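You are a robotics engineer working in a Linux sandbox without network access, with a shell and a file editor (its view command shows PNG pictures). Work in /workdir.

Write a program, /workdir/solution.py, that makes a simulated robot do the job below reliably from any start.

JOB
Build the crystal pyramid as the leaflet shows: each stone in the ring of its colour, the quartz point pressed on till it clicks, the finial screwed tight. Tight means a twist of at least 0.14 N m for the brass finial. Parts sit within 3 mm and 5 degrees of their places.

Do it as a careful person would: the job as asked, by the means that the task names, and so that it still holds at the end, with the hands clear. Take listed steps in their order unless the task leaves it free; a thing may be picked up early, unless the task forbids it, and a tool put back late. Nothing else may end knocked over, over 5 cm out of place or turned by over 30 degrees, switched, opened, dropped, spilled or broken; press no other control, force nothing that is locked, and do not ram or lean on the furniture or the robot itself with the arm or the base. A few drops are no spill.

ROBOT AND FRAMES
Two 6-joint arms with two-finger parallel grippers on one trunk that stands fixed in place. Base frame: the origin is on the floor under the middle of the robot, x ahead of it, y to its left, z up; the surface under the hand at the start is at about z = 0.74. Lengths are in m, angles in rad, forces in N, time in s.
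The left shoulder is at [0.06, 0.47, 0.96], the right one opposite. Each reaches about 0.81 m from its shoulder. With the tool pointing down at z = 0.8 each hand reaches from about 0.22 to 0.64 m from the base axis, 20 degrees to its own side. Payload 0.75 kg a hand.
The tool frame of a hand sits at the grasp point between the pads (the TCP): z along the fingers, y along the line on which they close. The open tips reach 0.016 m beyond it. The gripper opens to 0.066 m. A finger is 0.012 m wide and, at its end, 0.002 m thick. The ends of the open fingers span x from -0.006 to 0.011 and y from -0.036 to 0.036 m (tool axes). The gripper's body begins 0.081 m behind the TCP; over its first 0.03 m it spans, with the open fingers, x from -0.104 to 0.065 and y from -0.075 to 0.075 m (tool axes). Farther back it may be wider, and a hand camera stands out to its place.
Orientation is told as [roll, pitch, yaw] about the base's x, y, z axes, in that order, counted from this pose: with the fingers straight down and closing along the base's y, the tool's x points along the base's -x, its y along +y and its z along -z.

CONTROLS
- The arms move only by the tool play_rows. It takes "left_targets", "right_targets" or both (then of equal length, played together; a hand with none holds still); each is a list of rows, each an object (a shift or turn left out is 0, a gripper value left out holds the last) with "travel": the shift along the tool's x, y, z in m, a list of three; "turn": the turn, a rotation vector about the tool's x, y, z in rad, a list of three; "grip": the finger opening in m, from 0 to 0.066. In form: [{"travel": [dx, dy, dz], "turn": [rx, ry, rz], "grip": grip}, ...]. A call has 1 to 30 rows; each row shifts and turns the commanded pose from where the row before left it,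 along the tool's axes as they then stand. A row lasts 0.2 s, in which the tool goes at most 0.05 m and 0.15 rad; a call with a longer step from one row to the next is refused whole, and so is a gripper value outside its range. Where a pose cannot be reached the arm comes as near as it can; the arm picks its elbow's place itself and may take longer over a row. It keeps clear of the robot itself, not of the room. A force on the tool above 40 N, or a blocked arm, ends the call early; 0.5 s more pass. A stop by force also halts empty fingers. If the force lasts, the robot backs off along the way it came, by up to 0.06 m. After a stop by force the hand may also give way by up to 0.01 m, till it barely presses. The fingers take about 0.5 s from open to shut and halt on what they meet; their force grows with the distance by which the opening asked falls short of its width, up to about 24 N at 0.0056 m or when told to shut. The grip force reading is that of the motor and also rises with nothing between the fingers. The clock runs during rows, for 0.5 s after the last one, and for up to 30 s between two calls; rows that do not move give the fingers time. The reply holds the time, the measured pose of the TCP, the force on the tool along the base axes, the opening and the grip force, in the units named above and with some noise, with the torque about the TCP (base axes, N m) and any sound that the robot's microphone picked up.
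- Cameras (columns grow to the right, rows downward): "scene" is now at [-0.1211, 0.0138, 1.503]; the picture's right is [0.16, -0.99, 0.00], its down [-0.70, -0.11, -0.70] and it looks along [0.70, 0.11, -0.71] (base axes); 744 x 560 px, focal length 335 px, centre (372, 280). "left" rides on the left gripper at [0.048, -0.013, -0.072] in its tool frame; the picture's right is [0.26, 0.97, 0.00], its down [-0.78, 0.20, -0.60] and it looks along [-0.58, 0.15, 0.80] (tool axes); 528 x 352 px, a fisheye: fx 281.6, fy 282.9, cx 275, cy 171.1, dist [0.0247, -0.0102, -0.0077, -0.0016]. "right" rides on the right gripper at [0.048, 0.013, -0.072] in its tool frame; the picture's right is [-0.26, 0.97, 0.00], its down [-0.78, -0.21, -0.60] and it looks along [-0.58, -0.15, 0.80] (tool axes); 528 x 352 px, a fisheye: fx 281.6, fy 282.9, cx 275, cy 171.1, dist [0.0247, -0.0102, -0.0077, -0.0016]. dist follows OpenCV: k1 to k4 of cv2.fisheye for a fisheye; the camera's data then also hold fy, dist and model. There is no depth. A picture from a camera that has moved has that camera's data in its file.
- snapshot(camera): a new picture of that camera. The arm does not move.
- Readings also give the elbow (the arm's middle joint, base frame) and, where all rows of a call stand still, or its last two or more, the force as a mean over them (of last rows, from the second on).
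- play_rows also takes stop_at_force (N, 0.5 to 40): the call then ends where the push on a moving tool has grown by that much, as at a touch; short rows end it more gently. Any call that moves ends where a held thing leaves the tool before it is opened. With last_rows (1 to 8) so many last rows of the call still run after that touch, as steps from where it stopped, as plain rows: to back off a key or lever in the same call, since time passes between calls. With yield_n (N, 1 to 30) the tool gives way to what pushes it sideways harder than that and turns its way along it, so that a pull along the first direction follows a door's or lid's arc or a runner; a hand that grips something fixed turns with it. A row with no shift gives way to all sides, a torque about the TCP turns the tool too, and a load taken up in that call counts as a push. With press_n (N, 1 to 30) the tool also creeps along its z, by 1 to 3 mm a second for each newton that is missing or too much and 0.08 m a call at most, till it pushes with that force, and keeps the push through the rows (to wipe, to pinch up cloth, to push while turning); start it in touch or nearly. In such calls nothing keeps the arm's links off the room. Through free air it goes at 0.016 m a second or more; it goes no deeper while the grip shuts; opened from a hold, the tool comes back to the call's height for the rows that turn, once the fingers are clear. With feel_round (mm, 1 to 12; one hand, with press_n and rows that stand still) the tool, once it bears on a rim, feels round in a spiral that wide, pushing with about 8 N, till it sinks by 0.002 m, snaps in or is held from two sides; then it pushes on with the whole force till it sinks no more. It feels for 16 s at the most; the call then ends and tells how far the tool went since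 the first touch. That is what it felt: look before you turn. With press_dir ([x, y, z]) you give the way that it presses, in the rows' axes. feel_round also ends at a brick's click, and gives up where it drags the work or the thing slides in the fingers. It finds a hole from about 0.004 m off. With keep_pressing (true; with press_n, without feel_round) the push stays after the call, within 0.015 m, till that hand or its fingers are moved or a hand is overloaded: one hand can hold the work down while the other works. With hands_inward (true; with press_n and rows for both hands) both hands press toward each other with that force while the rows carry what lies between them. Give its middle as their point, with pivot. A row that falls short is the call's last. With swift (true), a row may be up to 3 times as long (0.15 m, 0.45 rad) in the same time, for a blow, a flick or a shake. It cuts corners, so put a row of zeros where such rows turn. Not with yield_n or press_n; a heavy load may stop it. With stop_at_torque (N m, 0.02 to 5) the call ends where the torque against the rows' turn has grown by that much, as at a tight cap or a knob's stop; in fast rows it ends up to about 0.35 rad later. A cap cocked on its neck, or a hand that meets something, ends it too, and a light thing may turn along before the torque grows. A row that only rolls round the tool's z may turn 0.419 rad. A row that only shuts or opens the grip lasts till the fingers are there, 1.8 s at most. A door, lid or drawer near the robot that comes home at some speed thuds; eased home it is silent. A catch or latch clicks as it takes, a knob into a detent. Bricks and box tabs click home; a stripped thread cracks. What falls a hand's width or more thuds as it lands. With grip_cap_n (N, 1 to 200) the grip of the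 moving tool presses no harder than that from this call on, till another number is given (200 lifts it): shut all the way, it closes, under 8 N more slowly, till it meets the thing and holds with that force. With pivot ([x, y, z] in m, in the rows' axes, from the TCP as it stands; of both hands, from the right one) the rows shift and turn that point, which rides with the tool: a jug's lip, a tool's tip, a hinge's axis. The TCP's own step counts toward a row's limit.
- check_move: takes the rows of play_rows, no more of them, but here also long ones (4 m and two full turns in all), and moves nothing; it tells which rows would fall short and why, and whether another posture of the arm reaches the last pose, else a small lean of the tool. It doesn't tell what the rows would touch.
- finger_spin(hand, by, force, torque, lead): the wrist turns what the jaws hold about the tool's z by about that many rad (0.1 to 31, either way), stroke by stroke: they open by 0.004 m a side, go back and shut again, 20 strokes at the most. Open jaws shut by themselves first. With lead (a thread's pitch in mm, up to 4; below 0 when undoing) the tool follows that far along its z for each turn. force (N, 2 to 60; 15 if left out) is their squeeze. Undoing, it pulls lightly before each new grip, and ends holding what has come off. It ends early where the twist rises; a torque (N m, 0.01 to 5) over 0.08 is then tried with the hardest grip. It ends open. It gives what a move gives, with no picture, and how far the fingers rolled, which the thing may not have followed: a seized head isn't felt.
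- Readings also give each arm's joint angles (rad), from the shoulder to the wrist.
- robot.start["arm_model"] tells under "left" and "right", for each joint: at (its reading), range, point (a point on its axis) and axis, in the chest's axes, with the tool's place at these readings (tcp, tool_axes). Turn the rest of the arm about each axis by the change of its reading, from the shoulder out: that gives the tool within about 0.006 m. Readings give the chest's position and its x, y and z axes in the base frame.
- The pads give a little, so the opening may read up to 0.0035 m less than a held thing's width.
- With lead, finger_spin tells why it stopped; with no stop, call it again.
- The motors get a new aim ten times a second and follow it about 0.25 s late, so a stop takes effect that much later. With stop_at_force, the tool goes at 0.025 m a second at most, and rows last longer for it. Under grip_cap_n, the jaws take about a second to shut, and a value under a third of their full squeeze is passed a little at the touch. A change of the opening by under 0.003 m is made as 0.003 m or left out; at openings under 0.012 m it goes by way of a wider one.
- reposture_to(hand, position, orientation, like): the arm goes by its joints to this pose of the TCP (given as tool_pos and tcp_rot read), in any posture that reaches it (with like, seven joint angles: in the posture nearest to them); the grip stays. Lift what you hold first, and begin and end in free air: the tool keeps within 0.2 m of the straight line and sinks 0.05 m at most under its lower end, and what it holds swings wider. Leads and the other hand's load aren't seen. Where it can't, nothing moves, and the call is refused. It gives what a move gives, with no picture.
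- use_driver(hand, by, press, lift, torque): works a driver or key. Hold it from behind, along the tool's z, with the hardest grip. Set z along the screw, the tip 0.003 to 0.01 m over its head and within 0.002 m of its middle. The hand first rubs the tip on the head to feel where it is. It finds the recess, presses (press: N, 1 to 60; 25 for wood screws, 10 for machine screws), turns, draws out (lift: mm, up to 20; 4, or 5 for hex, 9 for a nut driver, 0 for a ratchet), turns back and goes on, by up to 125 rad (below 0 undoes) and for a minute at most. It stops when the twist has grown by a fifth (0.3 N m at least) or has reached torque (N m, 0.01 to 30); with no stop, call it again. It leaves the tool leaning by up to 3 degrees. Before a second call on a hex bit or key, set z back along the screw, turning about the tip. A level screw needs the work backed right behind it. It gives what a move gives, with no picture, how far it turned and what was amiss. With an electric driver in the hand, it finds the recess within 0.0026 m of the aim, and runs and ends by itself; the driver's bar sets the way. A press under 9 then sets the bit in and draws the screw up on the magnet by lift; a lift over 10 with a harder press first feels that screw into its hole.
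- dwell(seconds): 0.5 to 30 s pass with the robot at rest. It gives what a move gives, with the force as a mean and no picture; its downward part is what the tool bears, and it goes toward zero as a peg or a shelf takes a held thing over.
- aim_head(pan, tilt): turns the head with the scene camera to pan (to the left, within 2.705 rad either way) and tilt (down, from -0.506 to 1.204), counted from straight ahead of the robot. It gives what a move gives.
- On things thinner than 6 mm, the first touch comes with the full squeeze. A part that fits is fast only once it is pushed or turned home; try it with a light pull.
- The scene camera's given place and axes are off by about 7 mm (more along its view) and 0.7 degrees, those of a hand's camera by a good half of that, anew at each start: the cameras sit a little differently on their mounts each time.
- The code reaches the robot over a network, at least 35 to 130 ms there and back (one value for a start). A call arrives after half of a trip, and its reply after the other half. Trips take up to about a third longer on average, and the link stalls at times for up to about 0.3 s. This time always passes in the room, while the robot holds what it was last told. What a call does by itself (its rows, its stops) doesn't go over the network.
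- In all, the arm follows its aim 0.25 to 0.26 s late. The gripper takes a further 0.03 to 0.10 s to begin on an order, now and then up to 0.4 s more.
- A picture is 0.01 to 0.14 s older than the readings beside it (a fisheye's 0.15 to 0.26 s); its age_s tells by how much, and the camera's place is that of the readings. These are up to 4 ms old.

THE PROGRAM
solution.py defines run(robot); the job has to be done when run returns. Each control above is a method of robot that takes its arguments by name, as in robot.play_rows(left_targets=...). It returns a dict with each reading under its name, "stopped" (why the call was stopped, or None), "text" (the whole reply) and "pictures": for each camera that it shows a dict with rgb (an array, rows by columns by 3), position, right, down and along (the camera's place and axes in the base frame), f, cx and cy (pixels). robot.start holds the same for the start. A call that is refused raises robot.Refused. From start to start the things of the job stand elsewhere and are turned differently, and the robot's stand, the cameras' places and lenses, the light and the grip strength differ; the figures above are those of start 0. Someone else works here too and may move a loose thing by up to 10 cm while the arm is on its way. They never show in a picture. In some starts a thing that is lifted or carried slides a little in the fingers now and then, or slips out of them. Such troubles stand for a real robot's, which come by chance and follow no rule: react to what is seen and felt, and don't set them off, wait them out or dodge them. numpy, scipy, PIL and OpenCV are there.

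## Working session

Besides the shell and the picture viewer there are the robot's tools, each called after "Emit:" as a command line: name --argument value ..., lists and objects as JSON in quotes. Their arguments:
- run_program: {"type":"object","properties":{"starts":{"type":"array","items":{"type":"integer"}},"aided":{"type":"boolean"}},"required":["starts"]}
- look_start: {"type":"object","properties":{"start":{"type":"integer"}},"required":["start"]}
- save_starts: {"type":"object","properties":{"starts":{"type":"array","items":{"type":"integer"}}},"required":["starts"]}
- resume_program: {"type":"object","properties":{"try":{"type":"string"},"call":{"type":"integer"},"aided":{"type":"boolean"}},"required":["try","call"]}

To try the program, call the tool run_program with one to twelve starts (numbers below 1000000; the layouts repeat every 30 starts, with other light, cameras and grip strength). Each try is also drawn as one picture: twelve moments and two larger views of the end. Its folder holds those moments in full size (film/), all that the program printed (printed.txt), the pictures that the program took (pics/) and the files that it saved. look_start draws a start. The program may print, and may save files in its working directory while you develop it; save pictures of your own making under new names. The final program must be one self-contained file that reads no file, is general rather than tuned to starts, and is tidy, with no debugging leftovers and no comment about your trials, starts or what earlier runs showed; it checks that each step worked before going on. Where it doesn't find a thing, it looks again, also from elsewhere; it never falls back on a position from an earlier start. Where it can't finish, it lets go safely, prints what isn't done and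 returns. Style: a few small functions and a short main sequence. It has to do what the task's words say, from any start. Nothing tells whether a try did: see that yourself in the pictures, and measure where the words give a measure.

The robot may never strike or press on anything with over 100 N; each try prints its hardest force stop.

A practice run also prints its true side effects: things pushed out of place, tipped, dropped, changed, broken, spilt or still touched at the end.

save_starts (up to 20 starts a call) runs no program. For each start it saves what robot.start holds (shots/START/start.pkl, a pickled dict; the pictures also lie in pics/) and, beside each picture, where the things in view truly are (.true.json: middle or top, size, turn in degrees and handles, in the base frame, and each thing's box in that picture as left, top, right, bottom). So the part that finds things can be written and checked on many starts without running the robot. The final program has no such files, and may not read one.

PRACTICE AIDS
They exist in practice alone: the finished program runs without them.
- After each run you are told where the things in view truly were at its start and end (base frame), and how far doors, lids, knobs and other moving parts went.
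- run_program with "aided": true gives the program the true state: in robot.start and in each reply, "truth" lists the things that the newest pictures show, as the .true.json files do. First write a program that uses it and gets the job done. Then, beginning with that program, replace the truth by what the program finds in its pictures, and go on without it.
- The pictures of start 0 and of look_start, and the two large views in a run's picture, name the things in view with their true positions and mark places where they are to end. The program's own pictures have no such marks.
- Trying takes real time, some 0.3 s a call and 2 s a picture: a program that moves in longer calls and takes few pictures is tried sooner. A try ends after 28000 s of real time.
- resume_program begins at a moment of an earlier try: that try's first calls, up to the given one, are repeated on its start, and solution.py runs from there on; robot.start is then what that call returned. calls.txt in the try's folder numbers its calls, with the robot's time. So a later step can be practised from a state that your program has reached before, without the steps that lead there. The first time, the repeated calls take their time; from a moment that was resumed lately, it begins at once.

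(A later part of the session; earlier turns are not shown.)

```bash
cd /workdir && cat src/c_kit.py src/i_plan.py
```

```text
# ---------------------------------------------------------------------------------------------- the kit

STONES = ('blue', 'pink', 'purple', 'green')
POCKETS, INNER, CORNERS = fourfold(60, 0, 26), fourfold(40, 40, 26), fourfold(72, 72, 26)
CENTRE = np.array([0, 0, 26.0])
HOLE_DEPTH, POCKET_DEPTH = 16, 9.5
RACK_SLOTS = [(0, 0, 6)] + [(0, 40 * k + 40, 6) for k in range(4)] + [(-44, 40 * k + 20, 6) for k in range(4)]


def post(length):
    return [(0, 6), (length, 6), (length, 3.5), (length + 8, 3.5), (length + 13, 1.5)]


def square_frame(places, bar_height, bar_radius, more=()):
    """Four eyes joined by bars."""
    eyes = [solid for place in places for solid in lathe('copper', [(0, 7.6), (12, 7.6)], place)]
    ends = [np.array([x, y, bar_height]) for x, y, _ in places]
    bars = [('copper', a + 7 * unit(b - a), b - 7 * unit(b - a), bar_radius, bar_radius) for a, b in zip(ends, np.roll(ends, 1, 0))]
    return Shape(eyes + bars + list(more), [circle(np.array([x, y, 12]), 4.9, 14) for x, y, _ in places])


def tube(colour, height, radius):
    wall = ring(max(0.7 * radius, 8.3), int(radius / 2))
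    return Shape(lathe(colour, [(0, radius), (height, radius)]), [circle(np.array([0, 0, height]), 6.6, 16)],
                 [(colour, place + (0, 0, level)) for level in range(4, height, 8) for place in wall])


PLINTH = Shape(
    marks=[polygon(fourfold(92, 92, 26))] + [circle(place, 6.55, 16) for place in [CENTRE, *INNER, *CORNERS]]
    + [circle(place, radius) for place in POCKETS for radius in (11.2, 15.2)],
    spots=[('walnut', place) for x, y in ((84, 84), (84, 55), (84, -55), (84, 20), (84, -20), (32, 0)) for place in fourfold(x, y, 26)]
    + [(colour, place + 13.2 * out) for colour, place in zip(STONES, POCKETS) for out in ring(1, 6)],
    slab=(-92, 92, -92, 92, 26))
RACK = Shape(marks=[polygon([(-62, -24, 18), (22, -24, 18), (22, 190, 18), (-62, 190, 18)])], slab=(-62, 22, -24, 190, 18))
FULL_RACK = Shape([solid for slot, top in zip(RACK_SLOTS, [66] + [106] * 4 + [56] * 4)
                   for solid in lathe('brass' if top == 66 else 'copper', [(18, 6), (top, 6)], slot)],
                  [RACK.marks / MM], slab=(-62, 22, -24, 190, 18))
SPINDLE = Shape(lathe('brass', [(0, 6), (60, 6)]))
DISC, COIL = tube('black', 10, 24.9), tube('copper', 24, 9.4)
QUARTZ = Shape(lathe('brass', [(0, 9.5), (12, 9.5)]) + lathe('white', [(12, 9), (33.4, 9), (46.3, 0.3)]))
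TALL_POST, SHORT_POST = Shape(lathe('copper', post(100))), Shape(lathe('copper', post(50)))
RACKED = (SPINDLE, TALL_POST, SHORT_POST)
STONE = {colour: Shape(lathe(colour, [(0, 9.4), (0.8, 9.85)] + dome(21.2, 9.85))) for colour in STONES}
TIE = square_frame(CORNERS, 6, 2.7)
PYRAMID = square_frame(INNER, 8, 2, [('copper', a, b, 3, 3) for a, b in zip(fourfold(34, 34, 8), fourfold(5, 5, 58))]
                       + lathe('copper', [(53, 9), (65, 9)]) + lathe('brass', [(65, 2.9), (76, 2.9)]))
FINIAL = Shape(lathe('brass', [(0, 7.9), (3, 10.8), (7, 13.1), (11, 13.8), (15, 13.7), (19, 12.5), (23, 9.8), (27.5, 0.5)]))
FASTENED = (QUARTZ, FINIAL)
# What shuts each part in; for the others it is the pyramid frame.
LIDS = {SPINDLE: DISC, DISC: COIL, COIL: QUARTZ, SHORT_POST: TIE, PYRAMID: FINIAL}

PAD = frame((0.0018, 0, 0.012))
TILTS = np.radians([-90, -45, -30, -20, -10, 0, 10, 20, 30, 40, 52, 90])
PLAIN_AIMS = [pointing(0, tilt) for tilt in TILTS]
ACROSS_AIMS = [pointing(0, tilt) @ frame((0, 0, -0.003)) for tilt in (-np.pi / 2, np.pi / 2)]
SHORT_AIMS = PLAIN_AIMS + [raised(aim, rise) for aim in ACROSS_AIMS for rise in (-0.02, 0.012)]
PEG_AIMS = SHORT_AIMS + [raised(aim, 0.017) for aim in PLAIN_AIMS[2:-1]]
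LONG_AIMS = PEG_AIMS + [raised(aim, rise) for aim in ACROSS_AIMS for rise in (0.035, 0.056)]
RIM_AIMS = [pointing(azimuth, tilt) for azimuth in (0, np.pi) for tilt in TILTS[1:-1]]
# The tie frame only stays level when it is gripped across a corner, with one finger wedged between two bars.
CORNER_AIMS = [frame(turn=(-lean, lean, 0)) @ pointing(azimuth, tilt)
               for azimuth in (-np.pi / 4, 3 * np.pi / 4) for lean in (0.07, 0.13) for tilt in (0, -0.2, 0.2)]


class Part:
    """A thing of the job: how it can be gripped, where on the plinth it belongs, and where it is.

    In millimetres: pinch is the point between the pads, width what they grip, seat the place on the plinth,
    and depth the way from where the part meets its mate to its seat. It looks the same after 1 / order of a turn.
    It is seated once it rests on its mate, and fitted once it also stands straight and is fast.
    """

    def __init__(self, name, shape, pinch=(0, 0, 0), width=0, seat=(0, 0, 0), depth=0, order=24, aims=PLAIN_AIMS):
        self.name, self.shape, self.order = name, shape, order
        self.pinch, self.width, self.seat, self.depth = np.array(pinch) * MM, width * MM, frame(np.array(seat) * MM), depth * MM
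        self.grips = [frame(self.pinch) @ aim @ inv(PAD) for aim in aims]
        self.stances = turns(1) if order > 4 else turns(48) if shape.blocks else turns(24, np.pi / 2)
        self.height = shape.skin[:, 2].max()
        self.pose, self.last_rest, self.shunned = None, None, []
        self.seated, self.fitted, self.fast = False, False, shape not in FASTENED

    @property
    def skin(self):
        return carry(self.pose, self.shape.skin)

    def lying(self, azimuths):
        """The stances of a round part on its side, with its foot towards each azimuth."""
        on_side = pitched(-np.pi / 2, (self.height / 2, 0, self.shape.solids[:, 6:].max()))
        return [yawed(azimuth) @ on_side for azimuth in azimuths if self.order > 4 and self.shape is not DISC]


def kit():
    """The parts in the leaflet's order."""
    foot, sunk = 26 - HOLE_DEPTH, np.array([0, 0, HOLE_DEPTH])
    return [Part('spindle', SPINDLE, (0, 0, 30), 12, CENTRE - sunk, HOLE_DEPTH, aims=PEG_AIMS),
            Part('disc', DISC, (0, 0, 7), 50, CENTRE, foot + 34),
            Part('coil', COIL, (0, 0, 13), 18.8, (0, 0, 36), foot + 24),
            Part('quartz point', QUARTZ, (0, 0, 18), 19, (0, 0, 61.5), 8.5),
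            *(Part('tall post', TALL_POST, (0, 0, 36), 12, hole - sunk, HOLE_DEPTH, aims=LONG_AIMS) for hole in INNER),
            *(Part(colour + ' stone', STONE[colour], (0, 0, 20), 19.6, pocket - (0, 0, POCKET_DEPTH), POCKET_DEPTH)
              for colour, pocket in zip(STONES, POCKETS)),
            *(Part('short post', SHORT_POST, (0, 0, 32), 12, hole - sunk, HOLE_DEPTH, aims=SHORT_AIMS) for hole in CORNERS),
            Part('tie frame', TIE, (71, 71, 5.5), 18.8, (0, 0, foot + 50), 13, order=4, aims=CORNER_AIMS),
            Part('pyramid frame', PYRAMID, (0, 0, 61), 18, (0, 0, foot + 100), 13, order=4),
            Part('finial', FINIAL, (-1.8, 0, 13), 27.4, (0, 0, foot + 166.2), 10)]


# ---------------------------------------------------------------------------------------------- planning

SPARE_TO_TAKE, SPARE_TO_LEAVE, LEAST_GAP, TOLL = 0.012, 0.008, 0.0015, 4
Plan = collections.namedtuple('Plan', 'cost arm grasp goal')
NO_PLAN = Plan(np.inf, None, None, None)


class Space:
    """The obstacles about a hand with some opening; those with a finite toll can be cleared away."""

    def __init__(self, arm, clouds, opening, tolls=np.inf):
        self.arm, self.points, self.blocks, self.tolls = arm, np.concatenate(clouds), hand_blocks(opening, arm.side), tolls
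        self.owners = np.repeat(np.arange(len(clouds)), [len(cloud) for cloud in clouds])

    def gaps(self, pose):
        """The gap between the hand and each obstacle, the table last, up to 0.03."""
        local, gaps = carry(inv(pose), self.points), np.full(self.owners[-1] + 2, 0.03)
        near = (np.abs(local - (-0.02, 0, -0.12)) < (0.12, 0.11, 0.17)).all(1)
        np.minimum.at(gaps, self.owners[near], gaps_to_blocks(self.blocks, local[near]))
        gaps[-1] = min(carry(pose, HAND_EDGES)[:, 2].min() - TABLE, 0.03)
        return gaps

    def gaps_on_the_way(self, pose):
        return np.minimum(self.gaps(pose), self.gaps(raised(pose, 0.025)))

    def strain(self, pose, rise):
        """How awkward it is to come down to a pose from some height: tight, tilted or at the end of the reach."""
        if abs(pose[2, 1]) > 0.35 or pose[2, 2] > -0.5:
            return np.inf
        slack = self.arm.slack(pose)
        if min(slack, self.arm.slack(raised(pose, rise))) < 0.03:
            return np.inf
        gaps, stretch = self.gaps_on_the_way(pose), norm(pose[:3, 3] - WRIST * pose[:3, 2] - shoulder(self.arm.side))
        tight = np.where(gaps < LEAST_GAP, self.tolls, 0.006 / np.maximum(gaps, LEAST_GAP) - 0.2).sum()
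        return tight + 0.2 / slack + 20 * max(stretch - 0.52, 0) + 6 * (1 + pose[2, 2])


class Planner:
    """Plans grips and places for one part. Loose parts in the way cost a toll; reserved points are kept clear of."""

    def __init__(self, bench, part, toll=np.inf, reserved=()):
        self.bench, self.part, self.toll = bench, part, toll
        self.reserved = [points[points[:, 2] < TABLE + part.height + 0.02] for points in reserved]
        self.loose, self.obstacles = bench.loose(part), bench.obstacles(part)
        self.tolls = np.array([np.inf, *(toll if thing in self.loose else np.inf for thing in bench.things(part)), np.inf])

    def space(self, arm, spare):
        return Space(arm, self.obstacles, self.part.width + spare, self.tolls)

    def shunning(self, pose):
        """The extra strain of tool poses like those with which the part has given trouble."""
        return sum(2 * np.exp(-norm(screw(inv(old) @ pose) * (10, 10, 10, 2, 2, 2)) ** 2) for old in self.part.shunned)

    def grips(self, arm):
        """The grips in which the hand's body clears the part, with the extra strain of holding it off its pinch point."""
        part, body = self.part, hand_blocks(0, arm.side)[4:]
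        return [(40 * abs((grip @ PAD)[2, 3] - part.pinch[2]), grip) for grip in part.grips
                if gaps_to_blocks(body, carry(inv(grip), part.shape.skin)).min() > 0.004]

    def grasps(self, arm):
        """For each grip, its easiest turn where the part is: the strain, the grip and the tool pose in the part's frame."""
        part, space, found = self.part, self.space(arm, SPARE_TO_TAKE), []
        for extra, grip in self.grips(arm):
            options = [turn @ grip for turn in turns(part.order)]
            strains = [space.strain(part.pose @ grasp, 0.04) + self.shunning(part.pose @ grasp) for grasp in options]
            found += [(min(strains) + extra, grip, options[int(np.argmin(strains))])] if min(strains) < np.inf else []
        return found

    def best(self, arm, options, goal, facing=None):
        """The easiest of the grasps with which the part can also be brought to a goal; the camera likes to face a place."""
        space, best = self.space(arm, SPARE_TO_LEAVE), NO_PLAN
        for cost, grip, grasp in cheapest_first(options):
            for turn in turns(self.part.order) if cost < best.cost else []:
                tool = goal @ turn @ grip
                total = cost + space.strain(tool, self.part.depth + 0.04) + self.shunning(tool)
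                if facing is not None:
                    total += 0.4 + 4 * (facing - tool[:3, 3])[:2] @ tool[:2, 0]
                if total < best.cost:
                    best = Plan(total, arm, grasp, tool @ inv(grasp))
        return best

    def seating(self, ideal=False):
        """The easiest way to seat the part, taking it where it is or at an ideal place. The finial is held straight, to be spun."""
        plinth, least_upright, plans = self.bench.plinth.pose, 0.999 if self.part.shape is FINIAL else 0.8, []
        for arm in self.bench.arms:
            options = [(extra, grip, grip) for extra, grip in self.grips(arm)] if ideal else self.grasps(arm)
            options = [option for option in options if -option[1][2, 2] > least_upright]
            plans.append(self.best(arm, options, plinth @ self.part.seat, plinth[:3, 3]))
        return cheapest_first(plans)[0]

    def free_spots(self, arm, stances):
        """A few resting poses with room about them, within reach of an arm and handy for the left one."""
        bench, part, places = self.bench, self.part, slab_points(0.22, 0.66, -0.4, 0.56, TABLE, 0.012)
        floor, bare = (Floor(bench.mat, bench.obstacles(part, *gone) + self.reserved) for gone in ([], self.loose))
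        moved, spots, chosen = norm((places - part.pose[:3, 3])[:, :2], axis=1), [], []
        for stance in stances:
            pinches = places[:, None] + [carry(stance @ turn, part.pinch) for turn in turns(4)]
            left, own = (norm((pinches - shoulder(side))[..., :2], axis=2).min(1) for side in (1, arm.side))
            drawbacks = [left - 0.48, 8 * (left - 0.55), own - 0.55, 0.32 - left, 0.27 - places[:, 0], 0.04 - moved]
            costs = 2 * moved + 20 * np.maximum(drawbacks, 0).sum(0)
            points = carry(stance, part.shape.skin[::len(part.shape.skin) // 60 + 1])
            room, bare_room = floor.room(places, points), bare.room(places, points)
            totals = costs + np.where(room > 0.016, 0.04 / room.clip(0.016, 0.05), self.toll + 0.04 / bare_room.clip(0.016, 0.05))
            spots += [(totals[k], frame(places[k]) @ stance) for k in np.flatnonzero((bare_room > 0.016) & (totals < np.inf))]
        for cost, spot in cheapest_first(spots)[:400]:
            if all(norm(spot[:2] - other[:2]) > 0.04 for _, other in chosen):
                chosen.append((cost, spot))
        return chosen[:6]

    def resting(self, options):
        """The easiest way to stand the part somewhere handy with one of each arm's grasps; failing that, to lay it down."""
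        part, plans = self.part, [NO_PLAN]
        for stances in (turns(1 if part.order > 4 else 4, np.pi / 2), part.lying([self.bench.arms[0].bearing(part.pose[:3, 3])])):
            for arm, own in options.items():
                for cost, spot in self.free_spots(arm, stances) if own else []:
                    plan = self.best(arm, own, spot)
                    plans.append(plan._replace(cost=plan.cost + cost))
            if cheapest_first(plans)[0].arm:
                break
        return cheapest_first(plans)[0]

    def ferrying(self):
        return self.resting({arm: self.grasps(arm) for arm in self.bench.arms})

    def routes(self):
        """Ways to slide the plinth into easy reach of the left arm, best first, as the poses passed."""
        floor, routes = Floor(self.bench.mat, self.bench.obstacles(self.part, *self.loose)), []
        start, yaw, edge = self.part.pose[:3, 3], heading(self.part.pose[:, 0]), PLINTH.marks[:96:2, :3]
        ends, loose = slab_points(0.28, 0.54, -0.05, 0.4, TABLE, 0.01), [part.skin[::5] for part in self.loose]
        reaches = norm((ends - shoulder(1))[:, :2], axis=1)
        drawbacks = 4 * np.maximum(reaches - 0.43, 0) + 5 * np.maximum(0.34 - ends[:, 0], 0)
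        for end_yaw in (yaw, np.round(yaw / (np.pi / 2)) * np.pi / 2):
            rooms = floor.room(ends, carry(yawed(end_yaw), edge))
            for k, share in itertools.product(np.flatnonzero((np.abs(reaches - 0.44) < 0.05) & (rooms > 0.016)), (0.5, 0.75, 1)):
                via = start + (ends[k] - start) * (share, 1 - share, 0)
                places = np.r_[np.linspace(start, via, 8), np.linspace(via, ends[k], 8)[1:]]
                route = [yawed(np.interp(n, (1, 8), (yaw, end_yaw)), place) for n, place in enumerate(places)]
                gaps = floor.gaps[floor.cells(np.array([carry(pose, edge) for pose in route]))].min(1)
                if gaps.min() >= min(gaps[0] - 0.001, 0.012):
                    back = inv(route[3:])[:, :2]
                    blocking = sum(np.abs(back[..., :3] @ points.T + back[..., 3:]).max(1).min() < 0.11 for points in loose)
                    cost = norm(np.diff(places, axis=0), axis=1).sum() + 0.1 * blocking + 0.1 * abs(end_yaw - yaw)
                    routes.append((cost + drawbacks[k] + 0.003 / rooms[k], route))
        return [route for _, route in cheapest_first(routes)]

    def sliding(self, arm):
        """The best route for the plinth along which a grip on its rim lasts, as the goal of a plan."""
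        space = self.space(arm, SPARE_TO_LEAVE)
        for route in self.routes()[:60]:
            plans = [NO_PLAN]
            for grasp in (turn @ grip for turn in turns(4) for grip in self.part.grips):
                if all(arm.slack(pose @ grasp) > 0.15 for pose in route):
                    cost = np.mean([space.strain(pose @ grasp, 0.04) for pose in route[::2]]) + self.shunning(route[0] @ grasp)
                    plans.append(Plan(cost, arm, grasp, route))
            if cheapest_first(plans)[0].arm:
                return cheapest_first(plans)[0]
        return NO_PLAN

    def in_the_way(self, plan, route):
        """The loose parts that hinder a plan on which the part passes some poses, and the points that must stay clear."""
        tools = [pose @ plan.grasp for pose in (self.part.pose, *route)]
        passed = np.concatenate([carry(pose, self.part.shape.skin) for pose in route])
        space, tree = Space(plan.arm, [self.bench.clutter] + [part.skin for part in self.loose], self.part.width + SPARE_TO_TAKE), KDTree(passed[:, :2])
        gaps = np.min([space.gaps_on_the_way(tool) for tool in tools], 0)[1:]
        parts = [part for part, gap in zip(self.loose, gaps) if gap < LEAST_GAP or tree.query(part.skin[:, :2])[0].min() < 0.014]
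        return parts, [passed] + [carry(tool, HAND.skin) for tool in tools]
```

```bash
cd /workdir && cat src/d_vision.py src/e_survey.py
```

```text
# ---------------------------------------------------------------------------------------------- pictures

# Colour classes against the mat: mean and spread of log(red / blue), log(red * blue / green ** 2) and log(brightness).
PALETTE = [
    ('mat', 0.00, 0.00, -0.03, 0.04, 0.025, 0.14), ('mat', 0.05, 0.00, -0.45, 0.07, 0.035, 0.25),
    ('wood', 0.34, -0.03, 0.15, 0.05, 0.03, 0.10), ('wood', 0.49, -0.03, -0.15, 0.09, 0.035, 0.18),
    ('walnut', 0.44, 0.15, -0.52, 0.10, 0.04, 0.14), ('walnut', 0.40, 0.12, -1.10, 0.15, 0.06, 0.35),
    ('black', 0.00, 0.10, -1.40, 0.16, 0.08, 0.45),
    ('white', -0.02, 0.12, 0.05, 0.06, 0.03, 0.25), ('white', -0.12, 0.15, -0.60, 0.07, 0.035, 0.22),
    ('copper', 0.50, 0.12, -0.10, 0.16, 0.05, 0.20), ('copper', 0.76, 0.16, -0.41, 0.11, 0.04, 0.20),
    ('copper', 1.00, 0.11, -0.62, 0.16, 0.06, 0.25),
    ('brass', 0.64, -0.29, 0.00, 0.18, 0.10, 0.22), ('brass', 1.12, -0.53, -0.42, 0.18, 0.08, 0.22),
    ('blue', -0.88, 0.39, -1.08, 0.18, 0.06, 0.32), ('blue', -0.59, 0.48, -0.62, 0.16, 0.07, 0.18),
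    ('pink', 0.25, 0.56, -0.10, 0.07, 0.09, 0.28), ('purple', -0.22, 0.98, -0.60, 0.09, 0.14, 0.30),
    ('green', -0.13, -0.58, -0.40, 0.10, 0.12, 0.15), ('green', -0.27, -0.88, -0.92, 0.09, 0.12, 0.28),
]
# From afar, thin copper and the wound disc blend into other browns.
BLENDS = {'copper': ('copper', 'walnut'), 'black': ('black', 'copper', 'walnut')}
CLASSES = list(dict.fromkeys(row[0] for row in PALETTE))


def sample(image, pixels):
    flat = pixels.reshape(-1, 2).astype('f4')
    padded = np.resize(flat, (len(flat) // 512 + 1, 512, 2))
    values = cv2.remap(image, padded, None, cv2.INTER_LINEAR, borderMode=cv2.BORDER_REPLICATE)
    return values.reshape(-1, *image.shape[2:])[:len(flat)].reshape(*pixels.shape[:-1], *image.shape[2:])


class Picture:
    """A picture with its lens and its camera's pose; a hand's picture also knows where the fingers are."""

    def __init__(self, data, pose, mount=None, opening=0.0):
        self.rgb, self.pose, self.mount = data['rgb'], pose, mount
        self.focal = np.array([data['f'], data.get('fy', data['f'])])
        self.centre = np.array([data['cx'], data['cy']])
        self.fisheye = np.r_[np.array(data['dist'])[::-1], 1] if mount is not None else None
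        self.circle = 1.02 * data['f'] if mount is not None else np.inf
        self.fingers = hand_blocks(opening)[:4] if mount is not None else []
        self.light = cv2.GaussianBlur((self.rgb.astype('f4') / 128) ** 2.2, (0, 0), 0.7)
        self.likeness = None

    def project(self, points):
        local = carry(inv(self.pose), points)
        if self.fisheye is None:
            return self.centre + self.focal * local[..., :2] / np.maximum(local[..., 2:], 0.01)
        angle = np.minimum(np.arctan2(norm(local[..., :2], axis=-1), local[..., 2]), 1.35)[..., None]
        return self.centre + self.focal * unit(local[..., :2]) * angle * np.polyval(self.fisheye, angle ** 2)

    def shows(self, points, others=(), margin=0.001):
        """Tells which points lie in the picture, clear of the fingers and of other things."""
        pixels, eye = self.project(points), self.pose[:3, 3]
        seen = (pixels > 4).all(1) & (pixels < np.array(self.rgb.shape[1::-1]) - 5).all(1) & (norm(pixels - self.centre, axis=1) < self.circle)
        if self.fingers:
            to_tool = self.mount @ inv(self.pose)
            seen[seen] = ~meets_blocks(self.fingers, self.mount[:3, 3], (points[seen] - eye) @ to_tool[:3, :3].T, margin)
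        rays = points - eye - 0.002 * unit(points - eye)
        for thing in others:
            seen[seen] = ~thing.shape.hides(carry(inv(thing.pose), eye), rays[seen] @ thing.pose[:3, :3], margin)
        return seen

    def clear_pixels(self):
        """The pixels that lie inside the lens's circle and clear of the fingers, as ones."""
        height, width = self.rgb.shape[:2]
        if self.fisheye is None:
            return np.ones((height, width), 'f4')
        spots = (np.mgrid[1.5:width:4, 1.5:height:4].T.reshape(-1, 2) - self.centre) / self.focal
        angles = np.linspace(0, 1.35, 50)
        angle = np.interp(norm(spots, axis=1), angles * np.polyval(self.fisheye, angles ** 2), angles)[:, None]
        clear = self.shows(carry(self.pose, 0.2 * np.c_[unit(spots) * np.sin(angle), np.cos(angle)]), margin=0.002)
        return cv2.resize(clear.reshape(-1, len(np.arange(1.5, width, 4))).astype('f4'), (width, height))

    def like(self, names):
        return self.likeness[..., [CLASSES.index(name) for name in names]].sum(2, dtype='f4') / 255

    def classify(self, mat):
        """Works out, for each pixel, how likely each colour class is."""
        logs = np.log((cv2.GaussianBlur(self.rgb.astype('f4'), (0, 0), 0.6) + 6) / (mat + 6)).astype('f4')
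        traits = logs @ np.array([[1, 1, 0.5], [0, -2, 0.5], [-1, 1, 0]], 'f4')
        odds = np.zeros((*logs.shape[:2], len(CLASSES)), 'f4')
        for name, *numbers in PALETTE:
            mean, spread = np.array(numbers, 'f4').reshape(2, 3)
            odds[..., CLASSES.index(name)] += (1 + (((traits - mean) / spread) ** 2).sum(2) / 8) ** -5.5 / spread.prod() ** 0.5
        self.likeness = (255 * odds / (odds.sum(2, keepdims=True) + 1e-3)).astype('u1')


def mat_colour(pictures):
    """The colour of the cutting mat, the least red of the large surfaces in front of the robot."""
    points = slab_points(0.33, 0.55, -0.3, 0.4, TABLE)
    colours = np.concatenate([sample(picture.rgb, picture.project(points[picture.shows(points)])) for picture in pictures]) + 6.0
    colours = colours[colours[:, 1] > 0.6 * np.median(colours[:, 1])]
    redness = np.log(colours[:, 0] / colours[:, 1])
    return np.median(colours[np.abs(redness - np.percentile(redness, 15)) < 0.035], 0) - 6


def outline(picture, shape, pose, others):
    """The visible edge samples of a thing: places, pixels, picture normals, and whether they bound its silhouette."""
    eye = carry(inv(pose), picture.pose[:3, 3])
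    edges = np.concatenate([shape.rims, *(side_edges(solid, eye) for solid in shape.solids)])
    step = unit(np.cross(edges[:, :3] - eye, edges[:, 3:]))
    hit = [meets_solids(shape.solids, eye, 3 * (edges[:, :3] + sign * 1e-4 * step - eye)) for sign in (1, -1)]
    edges[hit[0], 3:] *= -1
    marks = shape.marks[~meets_solids(shape.solids, eye, 0.99 * (shape.marks[:, :3] - eye))]
    edges = np.r_[edges[hit[0] != hit[1]], marks]
    bounds = np.arange(len(edges)) < len(edges) - len(marks)
    points = carry(pose, edges[:, :3])
    seen = picture.shows(points, others)
    points, pixels = points[seen], picture.project(points[seen])
    along = unit(picture.project(points + 1e-4 * unit(edges[seen, 3:]) @ pose[:3, :3].T) - pixels)
    return points, pixels, np.c_[-along[:, 1], along[:, 0]], bounds[seen]


def find_edges(picture, pixels, normals, radius, favour=1.0):
    """Looks along each normal for the best step in colour; gives its distance in pixels and its contrast."""
    steps = np.arange(-radius - 1, radius + 1.01, 0.5)
    line = sample(picture.light, pixels[:, None] + normals[:, None] * steps[:, None])
    slope = norm(line[:, 2:] - line[:, :-2], axis=2)
    contrast = slope / (norm(line[:, 1:-1], axis=2) + 0.15)
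    steps, rows = steps[1:-1], np.arange(len(pixels))
    peak = np.pad((slope[:, 1:-1] >= slope[:, 2:]) & (slope[:, 1:-1] >= slope[:, :-2]), ((0, 0), (1, 1)))
    merit = peak * np.minimum(contrast, 0.3) * favour * np.exp(-0.5 * (steps / radius) ** 2)
    best = merit.argmax(1).clip(1, len(steps) - 2)
    a, b, c = (slope[rows, best + k] for k in (-1, 0, 1))
    return steps[best] + 0.25 * (a - c) / np.minimum(a - 2 * b + c, -1e-9), (peak * contrast)[rows, best]


def colour_steps(picture, shape, pixels, normals, bounds, radius):
    """Along each normal, how much each place looks like the step from the thing's colours to others."""
    own = picture.like(set(shape.colours))
    steps = np.arange(-radius - 2.5, radius + 2.51, 0.5)
    line = sample(own, pixels[:, None] + normals[:, None] * steps[:, None])
    return np.where(bounds[:, None], 0.2 + line[:, :-8] * (1 - line[:, 8:]), 1)


def edge_equations(picture, shape, pose, others, radius):
    """For each edge sample: how it moves with the pose and with a blur of the outline, its miss, and its contrast."""
    points, pixels, normals, bounds = outline(picture, shape, pose, others)
    favour = colour_steps(picture, shape, pixels, normals, bounds, radius) if shape.colours else 1.0
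    shift = np.stack([((picture.project(points + 1e-6 * axis) - pixels) * normals).sum(1) / 1e-6 for axis in pose[:3, :3].T], 1)
    return np.column_stack([shift, np.cross(carry(inv(pose), points), shift), bounds, *find_edges(picture, pixels, normals, radius, favour)])


def fit(pictures, shape, prior, spread, others=(), radii=(6, 4, 3, 2, 2), about=np.eye(4)):
    """Lays a thing's edges on those in the pictures, letting it shift and turn by some spread about a frame of its own.

    Gives the pose, the share of its edges that were found, and the information matrix of the pictures.
    """
    back = about[:3, :3].T
    scaled = np.block([[back, back @ np.cross(about[:3, 3], np.eye(3))], [0 * back, back]]) / np.array(spread)[:, None]
    pose, stiffness = prior, block_diag(scaled.T @ scaled, 4)
    for radius in radii:
        rows = np.concatenate([edge_equations(picture, shape, pose, others, radius) for picture in pictures])
        slopes, misses, clear = rows[:, :7], rows[:, 7], rows[:, 8] > 0.06
        change, rough, strayed = np.zeros(7), 0.00015 * norm(slopes[:, :3], axis=1), np.r_[screw(inv(prior) @ pose), 0]
        noise = np.hypot(0.25 * radius, rough)
        for scale in (4, 2, 1, 1, 1):
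            weights = clear / (1 + ((misses - slopes @ change) / (scale * noise)) ** 2) ** 2 / (2 * noise) ** 2
            information = slopes.T @ (slopes * weights[:, None])
            change = np.linalg.solve(information + stiffness, slopes.T @ (weights * misses) - stiffness @ strayed)
        pose = pose @ frame(change[:3], change[3:6])
    found = clear & (np.abs(misses - slopes @ change) < np.hypot(0.9, 3 * rough))
    return pose, found.sum() / (len(found) + 8), information[:6, :6]


def support(pictures, shape, pose, others):
    """How much of a thing's outline the pictures bear out, less half of what they do not, in stretches of six pixels."""
    total = 0
    for picture in pictures:
        _, pixels, normals, bounds = outline(picture, shape, pose, others)
        misses, contrasts = find_edges(picture, pixels, normals, 2, colour_steps(picture, shape, pixels, normals, bounds, 2))
        found = (contrasts > 0.06) & (np.abs(misses) < 1.5)
        total += len(np.unique(pixels[found] // 6, axis=0)) - len(np.unique(pixels[~found] // 6, axis=0)) / 2
    return total


def challenge(favourite, margin, pictures, shape, starts, spread, others, pivot):
    """Fits a thing from other starts, about a pivot. Gives the best of these fits if it beats the favourite by a margin, else that."""
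    rivals = [fit(pictures, shape, start, spread, others, (18, 12, 8, 6, 4, 3, 2, 2), inv(start) @ pivot) for start in starts]
    return max([favourite] + [rival for rival in rivals if rival[1] > 0.5],
               key=lambda result: support(pictures, shape, result[0], others) + margin * (result is favourite))


def colour_match(pictures, shape, pose, others=()):
    """How much the pictures show a thing's own colours where it should be."""
    total, count = 0.0, 0.5
    for picture, colour in itertools.product(pictures, sorted({colour for colour, _ in shape.spots})):
        spots, eye = np.array([place for own, place in shape.spots if own == colour]), carry(inv(pose), picture.pose[:3, 3])
        points = carry(pose, spots[~meets_solids(shape.solids[np.array(shape.colours, str) != colour], eye, spots - eye)])
        likeness = sample(picture.like(BLENDS.get(colour, (colour,))), picture.project(points[picture.shows(points, others)]))
        total, count = total + likeness.sum(), count + len(likeness)
    return total / count


class Survey:
    """The colours that several pictures show over a patch of the table, layer by layer."""
    CELL = 0.002

    def __init__(self, pictures, low, high, known=()):
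        counts = np.ceil((np.array(high) - low) / self.CELL / 4).astype(int)
        self.grid = low + self.CELL * np.indices(4 * counts).transpose(1, 2, 0)
        self.coarse = self.grid[::4, ::4] + 1.5 * self.CELL
        self.views, self.layers = [(picture, self.cover(picture, known)) for picture in pictures], {}

    @staticmethod
    def cover(picture, known):
        """The pixels of a picture that neither the fingers nor a known thing hide."""
        free = picture.clear_pixels()
        if len(known):
            sizes = 0.005 * picture.focal[0] / norm(known - picture.pose[:3, 3], axis=1)
            for (u, v), size in zip(picture.project(known).round().astype(int).tolist(), np.ceil(sizes).astype(int).tolist()):
                cv2.circle(free, (u, v), size, 0, -1)
        return free

    def layer(self, level, names):
        """At one height, the mean likeness to some colour classes, and where anything was seen."""
        if (level, names) not in self.layers:
            points = np.dstack([self.coarse, np.full(self.coarse.shape[:2], TABLE + 0.005 * level)])
            total = np.zeros(self.grid.shape, 'f4')
            for picture, free in self.views:
                where = np.dstack([picture.project(points), 1 / norm(points - picture.pose[:3, 3], axis=2).clip(0.15)]).astype('f4')
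                u, v, nearness = cv2.split(cv2.resize(where, None, fx=4, fy=4))
                total += cv2.remap(np.dstack([picture.like(names) * free, free]), u, v, cv2.INTER_LINEAR) * nearness[..., None]
            self.layers[level, names] = total / (total[..., 1:] + 1)
        return self.layers[level, names]

    def gather(self, probes, doubt):
        """For each cell, the mean likeness at probes (classes, place) set about it; unseen ones count against it by the doubt."""
        sums = np.zeros(self.grid.shape, 'f4')
        for names, place in probes:
            shifts = [round(x / self.CELL) for x in place[:2]]
            target = tuple(slice(max(-k, 0), max(n - max(k, 0), 0)) for k, n in zip(shifts, sums.shape))
            source = tuple(slice(max(k, 0), max(n + min(k, 0), 0)) for k, n in zip(shifts, sums.shape))
            sums[target] += self.layer(round(place[2] / 0.005), names)[source]
        return sums[..., 0] / (sums[..., 1] + doubt * (len(probes) - sums[..., 1]))

    def search(self, shape, stances, count=1, level=0.0):
        """The likeliest places of a thing in one of the stances, on the table or on a level above it, as pairs of score and pose."""
        best, choice = np.zeros(self.grid.shape[:2], 'f4'), np.zeros(self.grid.shape[:2], int)
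        blends, ground = ({}, ('mat', 'wood', 'walnut')) if level else (BLENDS, ('mat', 'wood'))
        stances = [raised(stance, level) for stance in stances]
        for number, stance in enumerate(stances):
            own = self.gather([(blends.get(colour, (colour,)), carry(stance, place)) for colour, place in shape.spots], 0.8)
            around = self.gather([(ground, place) for place in halo(carry(stance, shape.skin), level)], 0.3)
            score = cv2.GaussianBlur(own * (0.1 + around), (0, 0), 1)
            choice[score > best] = number
            best = np.maximum(best, score)
        for _ in range(count):
            cell = np.unravel_index(best.argmax(), best.shape)
            yield best[cell], frame((*self.grid[cell], TABLE)) @ stances[choice[cell]]
            best[norm(self.grid - self.grid[cell], axis=2) < 0.025] = 0

    def volume(self, colour):
        """How much more than its surroundings each little cube over the patch has a colour in all pictures."""
        layers = np.stack([self.layer(level, (colour,)) for level in np.arange(0, 0.2, self.CELL) / 0.005], 2)
        agreed = (layers[..., 0] / (10 - 9 * layers[..., 1])) ** 3
        return np.maximum(agreed - gaussian_filter(agreed, 6), 0)

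    def roam(self, shape, count):
        """The likeliest poses of a thing that may lie anyhow: random poses are bred while the volume comes into focus."""
        colour = collections.Counter(colour for colour, _ in shape.spots).most_common(1)[0][0]
        volume, spots = self.volume(colour), np.array([place for own, place in shape.spots if own == colour]) / self.CELL
        random, odds, middle = np.random.default_rng(0), volume.ravel().astype(float) + 1e-12, spots.mean(0)
        spins = Rotation.from_quat(random.normal(size=(200000, 4)))
        places = np.array(np.unravel_index(random.choice(volume.size, len(spins), p=odds / odds.sum()), volume.shape)).T
        places = places - spins.apply(random.choice(spots - middle, len(spins)))

        def scores(blur):
            blurred, batches = gaussian_filter(volume, blur) ** 0.5, zip(np.array_split(spins.as_matrix(), 20), np.array_split(places, 20))
            return np.concatenate([map_coordinates(blurred, (turn @ (spots - middle).T + place[..., None]).swapaxes(0, 1), order=0).mean(1)
                                   for turn, place in batches])

        kept, litter = np.argsort(-scores(2))[:400], np.linspace(0, 1, 30)[:, None]
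        for blur in np.geomspace(2, 0.5, 14):
            jolts = (blur * litter * random.normal(size=(len(kept), len(litter), 6))).reshape(-1, 6)
            places = places[kept.repeat(len(litter))] + jolts[:, :3]
            spins = Rotation.from_rotvec(1.5 * jolts[:, 3:] / norm(spots - middle, axis=1).max()) * spins[kept.repeat(len(litter))]
            merits = scores(blur)
            kept = merits.reshape(len(kept), -1).argmax(1) + len(litter) * np.arange(len(kept))
        for _ in range(count):
            best = kept[merits[kept].argmax()]
            yield merits[best], frame((places[best] - spins[best].apply(middle)) * self.CELL + (*self.grid[0, 0], TABLE), spins[best].as_rotvec())
            merits[norm(places - places[best], axis=1) < 4] = 0


def halo(points, level):
    """Places on a level just clear of the footprint of some points."""
    (x0, y0), (x1, y1) = points[:, :2].min(0) - 0.012, points[:, :2].max(0) + 0.012
    places = slab_points(x0, x1, y0, y1, level)
    gaps = KDTree(points[:, :2]).query(places[:, :2])[0]
    places = places[(gaps > 0.006) & (gaps < 0.014)]
    return places[np.random.RandomState(0).permutation(len(places))[:28]]
```

```bash
cd /workdir && cat src/f_arm.py src/g_calib.py
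```

```text
# ---------------------------------------------------------------------------------------------- the arms

ELBOW_OFFSET, UPPER_ARM, FOREARM, WRIST, REACH = 0.0595, 0.3001, 0.3001, 0.1998, 0.6025
JOINT_LOW, JOINT_HIGH = np.array([-2.5, -1.7, 0.3, -2.9, 0.2, -3.0]), np.array([2.5, 1.215, 3.0, 2.9, 2.15, 3.0])
JOINT_PLAY = np.array([0.002, 0.0115, 0.005, 0.0014, 0.0025, 0.0014])
JOINT_STIFFNESS = np.array([120, 220, 180, 50, 130, 10])
DECK_FRONT, DECK_TOP = 0.18, 0.845
OPEN = 0.066


def shoulder(side):
    return np.array([0.06, 0.47 * side, 0.96])


def forward(joints, side):
    return (yawed(-side * joints[0], shoulder(side)) @ pitched(joints[1]) @ pitched(joints[2], (ELBOW_OFFSET, 0, UPPER_ARM))
            @ yawed(-side * joints[3], (0, 0, FOREARM)) @ pitched(joints[4]) @ yawed(-side * joints[5]) @ frame((0, 0, WRIST)))


def inverse(pose, side):
    """The elbow-up joint angles for a tool pose; out of reach, the elbow comes out straight."""
    wrist = pose[:3, 3] - WRIST * pose[:3, 2] - shoulder(side)
    upper, crook = np.hypot(ELBOW_OFFSET, UPPER_ARM), np.arctan2(ELBOW_OFFSET, UPPER_ARM)
    bend = np.arccos(np.clip((wrist @ wrist - upper ** 2 - FOREARM ** 2) / (2 * upper * FOREARM), -1, 1))
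    lift = np.arctan2(norm(wrist[:2]), wrist[2]) - np.arctan2(FOREARM * np.sin(bend), upper + FOREARM * np.cos(bend))
    hand = (yawed(heading(wrist)) @ pitched(lift + bend))[:3, :3].T @ pose[:3, :3]
    return np.array([-side * heading(wrist), lift - crook, bend + crook, -side * heading(hand[:, 2]),
                     np.arccos(np.clip(hand[2, 2], -1, 1)), -side * np.arctan2(hand[2, 1], -hand[2, 0])])


class Arm:
    """One arm: its readings, its calibration, what it holds and its basic moves."""
    shape = HAND

    def __init__(self, robot, name):
        self.robot, self.name, self.side = robot, name, 1 if name == 'left' else -1
        self.offsets, self.base, self.tool = np.zeros(6), np.eye(4), np.eye(4)
        self.mount, self.lens, self.mat, self.left_bound = MOUNTS[self.side], MOUNTS[self.side], None, 0.62
        self.load, self.hold, self.first_hold, self.heard = None, None, None, ''
        self.note(robot.start)
        self.sent, self.taut, self.adrift = self.joints, np.zeros(6), True

    def note(self, reply):
        read = frame(reply[self.name + '_tool_pos'], Rotation.from_euler('xyz', reply[self.name + '_tcp_rot']).as_rotvec())
        self.joints, self.opening, self.reply = inverse(read @ DOWN, self.side), reply[self.name + '_width'], reply
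        self.heard += str(reply.get('heard') or '')
        if self.load:
            self.load.pose = self.pose @ self.hold

    @property
    def pose(self):
        return self.pose_at(self.joints)

    def pose_at(self, joints):
        return self.base @ forward(joints + self.offsets, self.side) @ self.tool

    def joints_for(self, pose):
        return inverse(inv(self.base) @ pose @ inv(self.tool), self.side) - self.offsets

    def room(self, joints):
        """The hand's gap to the robot's deck, as the controller reckons it, and to the furniture at the table's left end."""
        read = carry(forward(joints, self.side), HAND.skin)
        deck = np.maximum(read[:, 0] - DECK_FRONT, read[:, 2] - DECK_TOP).min()
        return min(deck, self.left_bound - carry(self.pose_at(joints), HAND.skin)[:, 1].max())

    def slack(self, pose):
        """How far the arm would be from its limits at a pose, in radians; below zero it is out of reach."""
        joints = self.joints_for(pose)
        slack = min((joints - JOINT_LOW).min(), (JOINT_HIGH - joints).min(), joints[2] + self.offsets[2] - JOINT_LOW[2])
        return slack if slack < 0 else min(slack, 18 * self.room(joints))

    def within_reach(self, pose):
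        """The pose, drawn in towards the shoulder as far as need be."""
        wrist = carry(inv(self.base) @ pose, np.array([0, 0, -WRIST])) - shoulder(self.side)
        excess = norm(wrist[:2]) - max(REACH ** 2 - wrist[2] ** 2, 0) ** 0.5
        return frame(-max(excess, 0) * unit(wrist * (1, 1, 0))) @ pose

    def bearing(self, place):
        return heading(place[:2] - shoulder(self.side)[:2])

    def rest_pose(self):
        place = np.array([0.28, 0.47 * self.side, 1.05])
        return pointing(self.bearing(place), 0, place)

    def rows(self, path):
        poses = [forward(joints, self.side) for joints in [self.sent, *path]]
        for before, after in zip(poses, poses[1:]):
            step = screw(inv(before) @ after)
            count = int(max(norm(step[:3]) / 0.048, norm(step[3:]) / 0.145)) + 1
            for k in range(count):
                travel = frame(turn=-step[3:] * k / count)[:3, :3] @ step[:3] / count
                yield {'travel': travel.tolist(), 'turn': (step[3:] / count).tolist()}

    def play(self, path, grip=None, **options):
        """Sends the arm through a list of joint angles, a row each. Gives the reason if it was stopped."""
        rows, stopped = list(self.rows(path)), None
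        if grip is not None:
            rows[0]['grip'] = float(np.clip(grip, 0, OPEN))
        while rows and not stopped:
            self.note(self.robot.play_rows(**{self.name + '_targets': rows[:30]}, **options))
            rows, stopped = rows[30:], self.reply['stopped'] or next((key for key in self.reply if 'out of reach' in key), None)
        self.sent, self.adrift = self.joints if stopped else path[-1], self.adrift or bool(stopped)
        if self.load and self.opening < 0.4 * self.load.width:
            lost, self.load = self.load, None
            lost.pose, lost.seated = None, False
            raise Trouble(f'the {lost.name} has slipped out of the fingers')
        return stopped

    def steer(self, path, grip=None, **options):
        """Follows a list of tool poses from where the arm is, taking up each joint's play where it turns back.

        Tells whether it met something; that is a trouble unless the options ask to stop at a force.
        """
        commands, last, command = [], self.joints, self.sent
        for goal in (self.joints_for(self.within_reach(pose)) for pose in path):
            taut = np.clip(self.taut + (goal - last) / 0.002, -1, 1)
            command = command + goal - last + (taut - self.taut) * JOINT_PLAY
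            commands.append(command)
            self.taut, last = taut, goal
        stopped = self.play(commands, grip, **options)
        if stopped and not options:
            raise Trouble(stopped)
        return bool(stopped)

    def glide(self, goal, grip=None):
        self.steer(between(self.pose, goal, 0.012), grip)

    def plumb(self, goal, step=0.02, **options):
        """Goes straight down or up to a pose, slowing towards the end; what is amiss sideways is put right at once."""
        height = self.pose[2, 3] - goal[2, 3]
        count = int(1.5 * abs(height) / step) + 1
        return self.steer([raised(goal, height * (1 - np.sin(np.pi / 2 * (k + 1) / count))) for k in range(count)], **options)

    def touch(self, goal, force=8):
        """Goes gently down towards a pose, and tells whether it met something on the way."""
        return self.plumb(goal, 0.004, stop_at_force=force)

    def feel(self):
        """Feels round for a hole under the held part."""
        self.play([self.sent], press_n=8, press_dir=(-self.pose[2, :3]).tolist(), feel_round=4)
        self.reposture(self.joints)

    def push(self, force, wobble):
        """Pushes straight down while circling a little. The soft arm has to be aimed slantwise for that, the way it gives."""
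        slopes = np.array([(self.pose_at(self.joints + 1e-6 * joint) - self.pose)[:3, 3] for joint in np.eye(6)])
        gives, start = unit(1e12 * slopes.T @ (slopes[:, 2] / JOINT_STIFFNESS)), self.pose_at(self.sent)
        shifts = np.r_[np.zeros((14, 3)), ring(wobble, 14), np.zeros((2, 3))] if wobble else np.zeros((18, 3))
        self.play([self.joints_for(frame(shift) @ start) for shift in shifts],
                  press_n=float(min(force * gives[2], 30)), press_dir=(-gives @ self.pose[:3, :3]).tolist())
        self.reposture(self.joints)

    def roll(self, wrist, **options):
        """Turns the last joint alone to an angle, counted anticlockwise from above. Gives the reason if it was stopped."""
        turn = wrist * self.side - self.sent[5]
        return self.play(np.linspace(self.sent, self.sent + (0, 0, 0, 0, 0, turn), int(abs(turn) / 0.143) + 2)[1:], **options)

    def grip(self, opening):
        self.play([self.sent], opening)

    def arc(self, start, end):
        """Joint angles on the way between two sets of them, with no sag under the straight line."""
        first, last = forward(start, self.side), forward(end, self.side)
        count = int(max(norm(last[:3, 3] - first[:3, 3]) / 0.028, np.abs(end - start).max() / 0.09)) + 2
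        for share in (1 - np.cos(np.pi * np.arange(1, count + 1) / count)) / 2:
            pose = forward(start + share * (end - start), self.side)
            lifted = inverse(raised(pose, max(first[2, 3] + share * (last[2, 3] - first[2, 3]) - pose[2, 3], 0)), self.side)
            yield lifted if lifted[2] > JOINT_LOW[2] else start + share * (end - start)

    def sweep(self, goal, grip=None):
        """Moves by the joints to a pose in free air."""
        if self.slack(goal) < -0.03:
            raise Trouble('a pose is out of reach')
        end = self.joints_for(goal)
        if self.adrift:
            self.reposture(self.joints)
        self.taut = np.clip(self.taut + (end - self.sent) / 0.01, -1, 1)
        stopped = self.play(list(self.arc(self.sent, end)), grip)
        if stopped:
            raise Trouble(stopped)

    def reposture(self, joints):
        """Goes to some joint angles as an absolute aim, after which the commanded pose is known again."""
        pose = forward(joints, self.side)
        self.note(self.robot.reposture_to(hand=self.name, position=pose[:3, 3].tolist(), like=np.insert(joints, 2, 0).tolist(),
                                          orientation=Rotation.from_matrix((pose @ DOWN)[:3, :3]).as_euler('xyz').tolist()))
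        self.sent, self.adrift = joints, False

    def picture(self):
        picture = Picture(self.robot.snapshot(camera=self.name)['pictures'][self.name], self.pose @ self.lens, self.mount, self.opening)
        picture.joints = self.joints
        if self.mat is not None:
            picture.classify(self.mat)
        return picture


# ---------------------------------------------------------------------------------------------- calibration

# Three straight edges of a finger, in millimetres, y counted from its pad.
FINGER_EDGES = np.array([[(-1.12, -0.14, 16.85), (-21.76, 5.61, -40.06)], [(4.76, -0.15, 16.8), (-1.12, -0.14, 16.85)],
                         [(17.63, 21.29, -27.52), (7.69, -0.2, 22.19)]])


def find_mount(arm, pictures):
    """The camera's true place on the hand, from the outline of the open fingers."""
    steps = np.linspace(0.08, 0.92, 16)[:, None]
    edges = [np.c_[(a + steps * (b - a) + (0, OPEN / 2 / MM, 0)) * (1, side, 1), np.tile(unit(b - a) * (side, 1, side), (16, 1))]
             for a, b in FINGER_EDGES for side in (1, -1)]
    fingers, blend = Shape(marks=edges), copy.copy(pictures[0])
    blend.pose, blend.fingers, blend.light = MOUNTS[arm.side], [], np.mean([picture.light for picture in pictures], 0)
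    points, _, normals, _ = outline(blend, fingers, np.eye(4), ())
    shifts = np.stack(np.meshgrid(*[np.arange(-0.016, 0.0161, 0.0016)] * 3), -1).reshape(-1, 3)
    pixels, bright = blend.project(points + shifts[:, None]), np.log(blend.light.mean(2) + 0.05)
    scores = (sample(bright, pixels + 4 * normals) - sample(bright, pixels - 4 * normals)).mean(1)
    pose, quality, _ = fit([blend], fingers, frame(shifts[scores.argmax()]), [0.005] * 3 + [0.0045] * 3, radii=(5, 3, 2, 2, 2))
    if quality < 0.5:
        raise Trouble('the fingers do not show in the hand camera')
    return inv(pose) @ MOUNTS[arm.side]


def views_of(arm, target, heights):
    """Tool poses at some heights whose camera shows the target clear of the fingers, the easiest first."""
    poses, sight = [], arm.mount[:3, :3] @ unit(np.array([0, -0.28, 1]))
    for swing, tilt, lean, height in itertools.product((-1.1, -0.6, 0, 0.6, 1.1), (0, 0.25, 0.5, 0.75), (-0.25, 0, 0.25), heights):
        pose = pointing(arm.bearing(target) + swing, tilt) @ frame(turn=(lean, 0, 0))
        eye, ray = carry(pose, arm.mount[:3, 3]), pose[:3, :3] @ sight
        pose[:3, 3] = target - eye + ray * (height + eye[2] - target[2]) / ray[2]
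        if arm.slack(pose) > 0.1 and pose[0, 3] > 0.26:
            poses.append((abs(swing) + abs(tilt - 0.25) + 2 * abs(lean) + 0.2 / arm.slack(pose), pose))
    return [pose for _, pose in sorted(poses, key=lambda pair: pair[0])]


def most_unlike(arm, poses, count):
    """Some of the poses, as unlike each other in their joint angles as can be."""
    joints, chosen = np.array([arm.joints_for(pose) * (1, 1, 1, 1, 1, 0.5) for pose in poses]), [0][:len(poses)]
    while len(chosen) < min(count, len(poses)):
        chosen.append(int(norm(joints[:, None] - joints[chosen], axis=2).min(1).argmax()))
    return [poses[k] for k in sorted(chosen, key=lambda k: joints[k, 5])]


def find_plinth(picture, guess, others=(), reach=0.09):
    """The plinth's pose as one hand picture shows it, with the share of its edges found and their information."""
    survey = Survey([picture], guess[:2, 3] - 0.13 - reach, guess[:2, 3] + 0.13 + reach)
    _, pose = next(survey.search(PLINTH, [yawed(heading(guess[:, 0]) + turn) for turn in np.arange(-0.24, 0.25, 0.06)]))
    return fit([picture], PLINTH, pose, [0.03] * 3 + [0.1] * 3, others, radii=(10, 8, 6, 4, 3, 2, 2))


def solve_offsets(arms, sightings, plinths):
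    """Sets each arm's joint offsets, base, tool and lens so that they explain all sightings, and gives the plinth poses.

    A sighting is (arm, joint angles, number of the plinth pose, plinth in the camera, information matrix).
    """
    whiteners = [inv(np.linalg.cholesky(inv(information) + np.diag([0.0003] * 3 + [0.0018] * 3) ** 2)) for *_, information in sightings]
    own_spreads = [0.04] * 6 + [0.0015, 0.0015, 0.001] + [0.001, 0.001, 0.002, 0.003, 0.003]
    spreads = np.r_[own_spreads, own_spreads, np.tile([0.02, 0.02, 0.05], len(plinths))]
    centre = np.concatenate([np.zeros(28)] + [np.r_[pose[:2, 3], heading(pose[:, 0])] for pose in plinths])

    def adopt(numbers):
        for arm, own in zip(arms, numbers[:28].reshape(2, 14)):
            arm.offsets, arm.base, arm.tool = own[:6], frame(own[6:9]), frame((*own[9:11], 0), (*own[12:], 0))
            arm.lens = frame(own[11] * unit(PAD[:3, 3] - arm.mount[:3, 3])) @ arm.mount
        return [yawed(yaw, (x, y, TABLE)) for x, y, yaw in numbers[28:].reshape(-1, 3)]

    def misses(numbers):
        placed = adopt(numbers)
        errors = [screw(inv(arm.pose_at(joints) @ arm.lens @ seen) @ placed[k]) for arm, joints, k, seen, _ in sightings]
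        return np.concatenate([w @ e for w, e in zip(whiteners, errors)] + [(numbers - centre) / spreads])

    rough = least_squares(misses, centre, x_scale=spreads, max_nfev=3).x
    return adopt(least_squares(misses, rough, x_scale=spreads, loss='soft_l1', f_scale=2, max_nfev=5).x)
```

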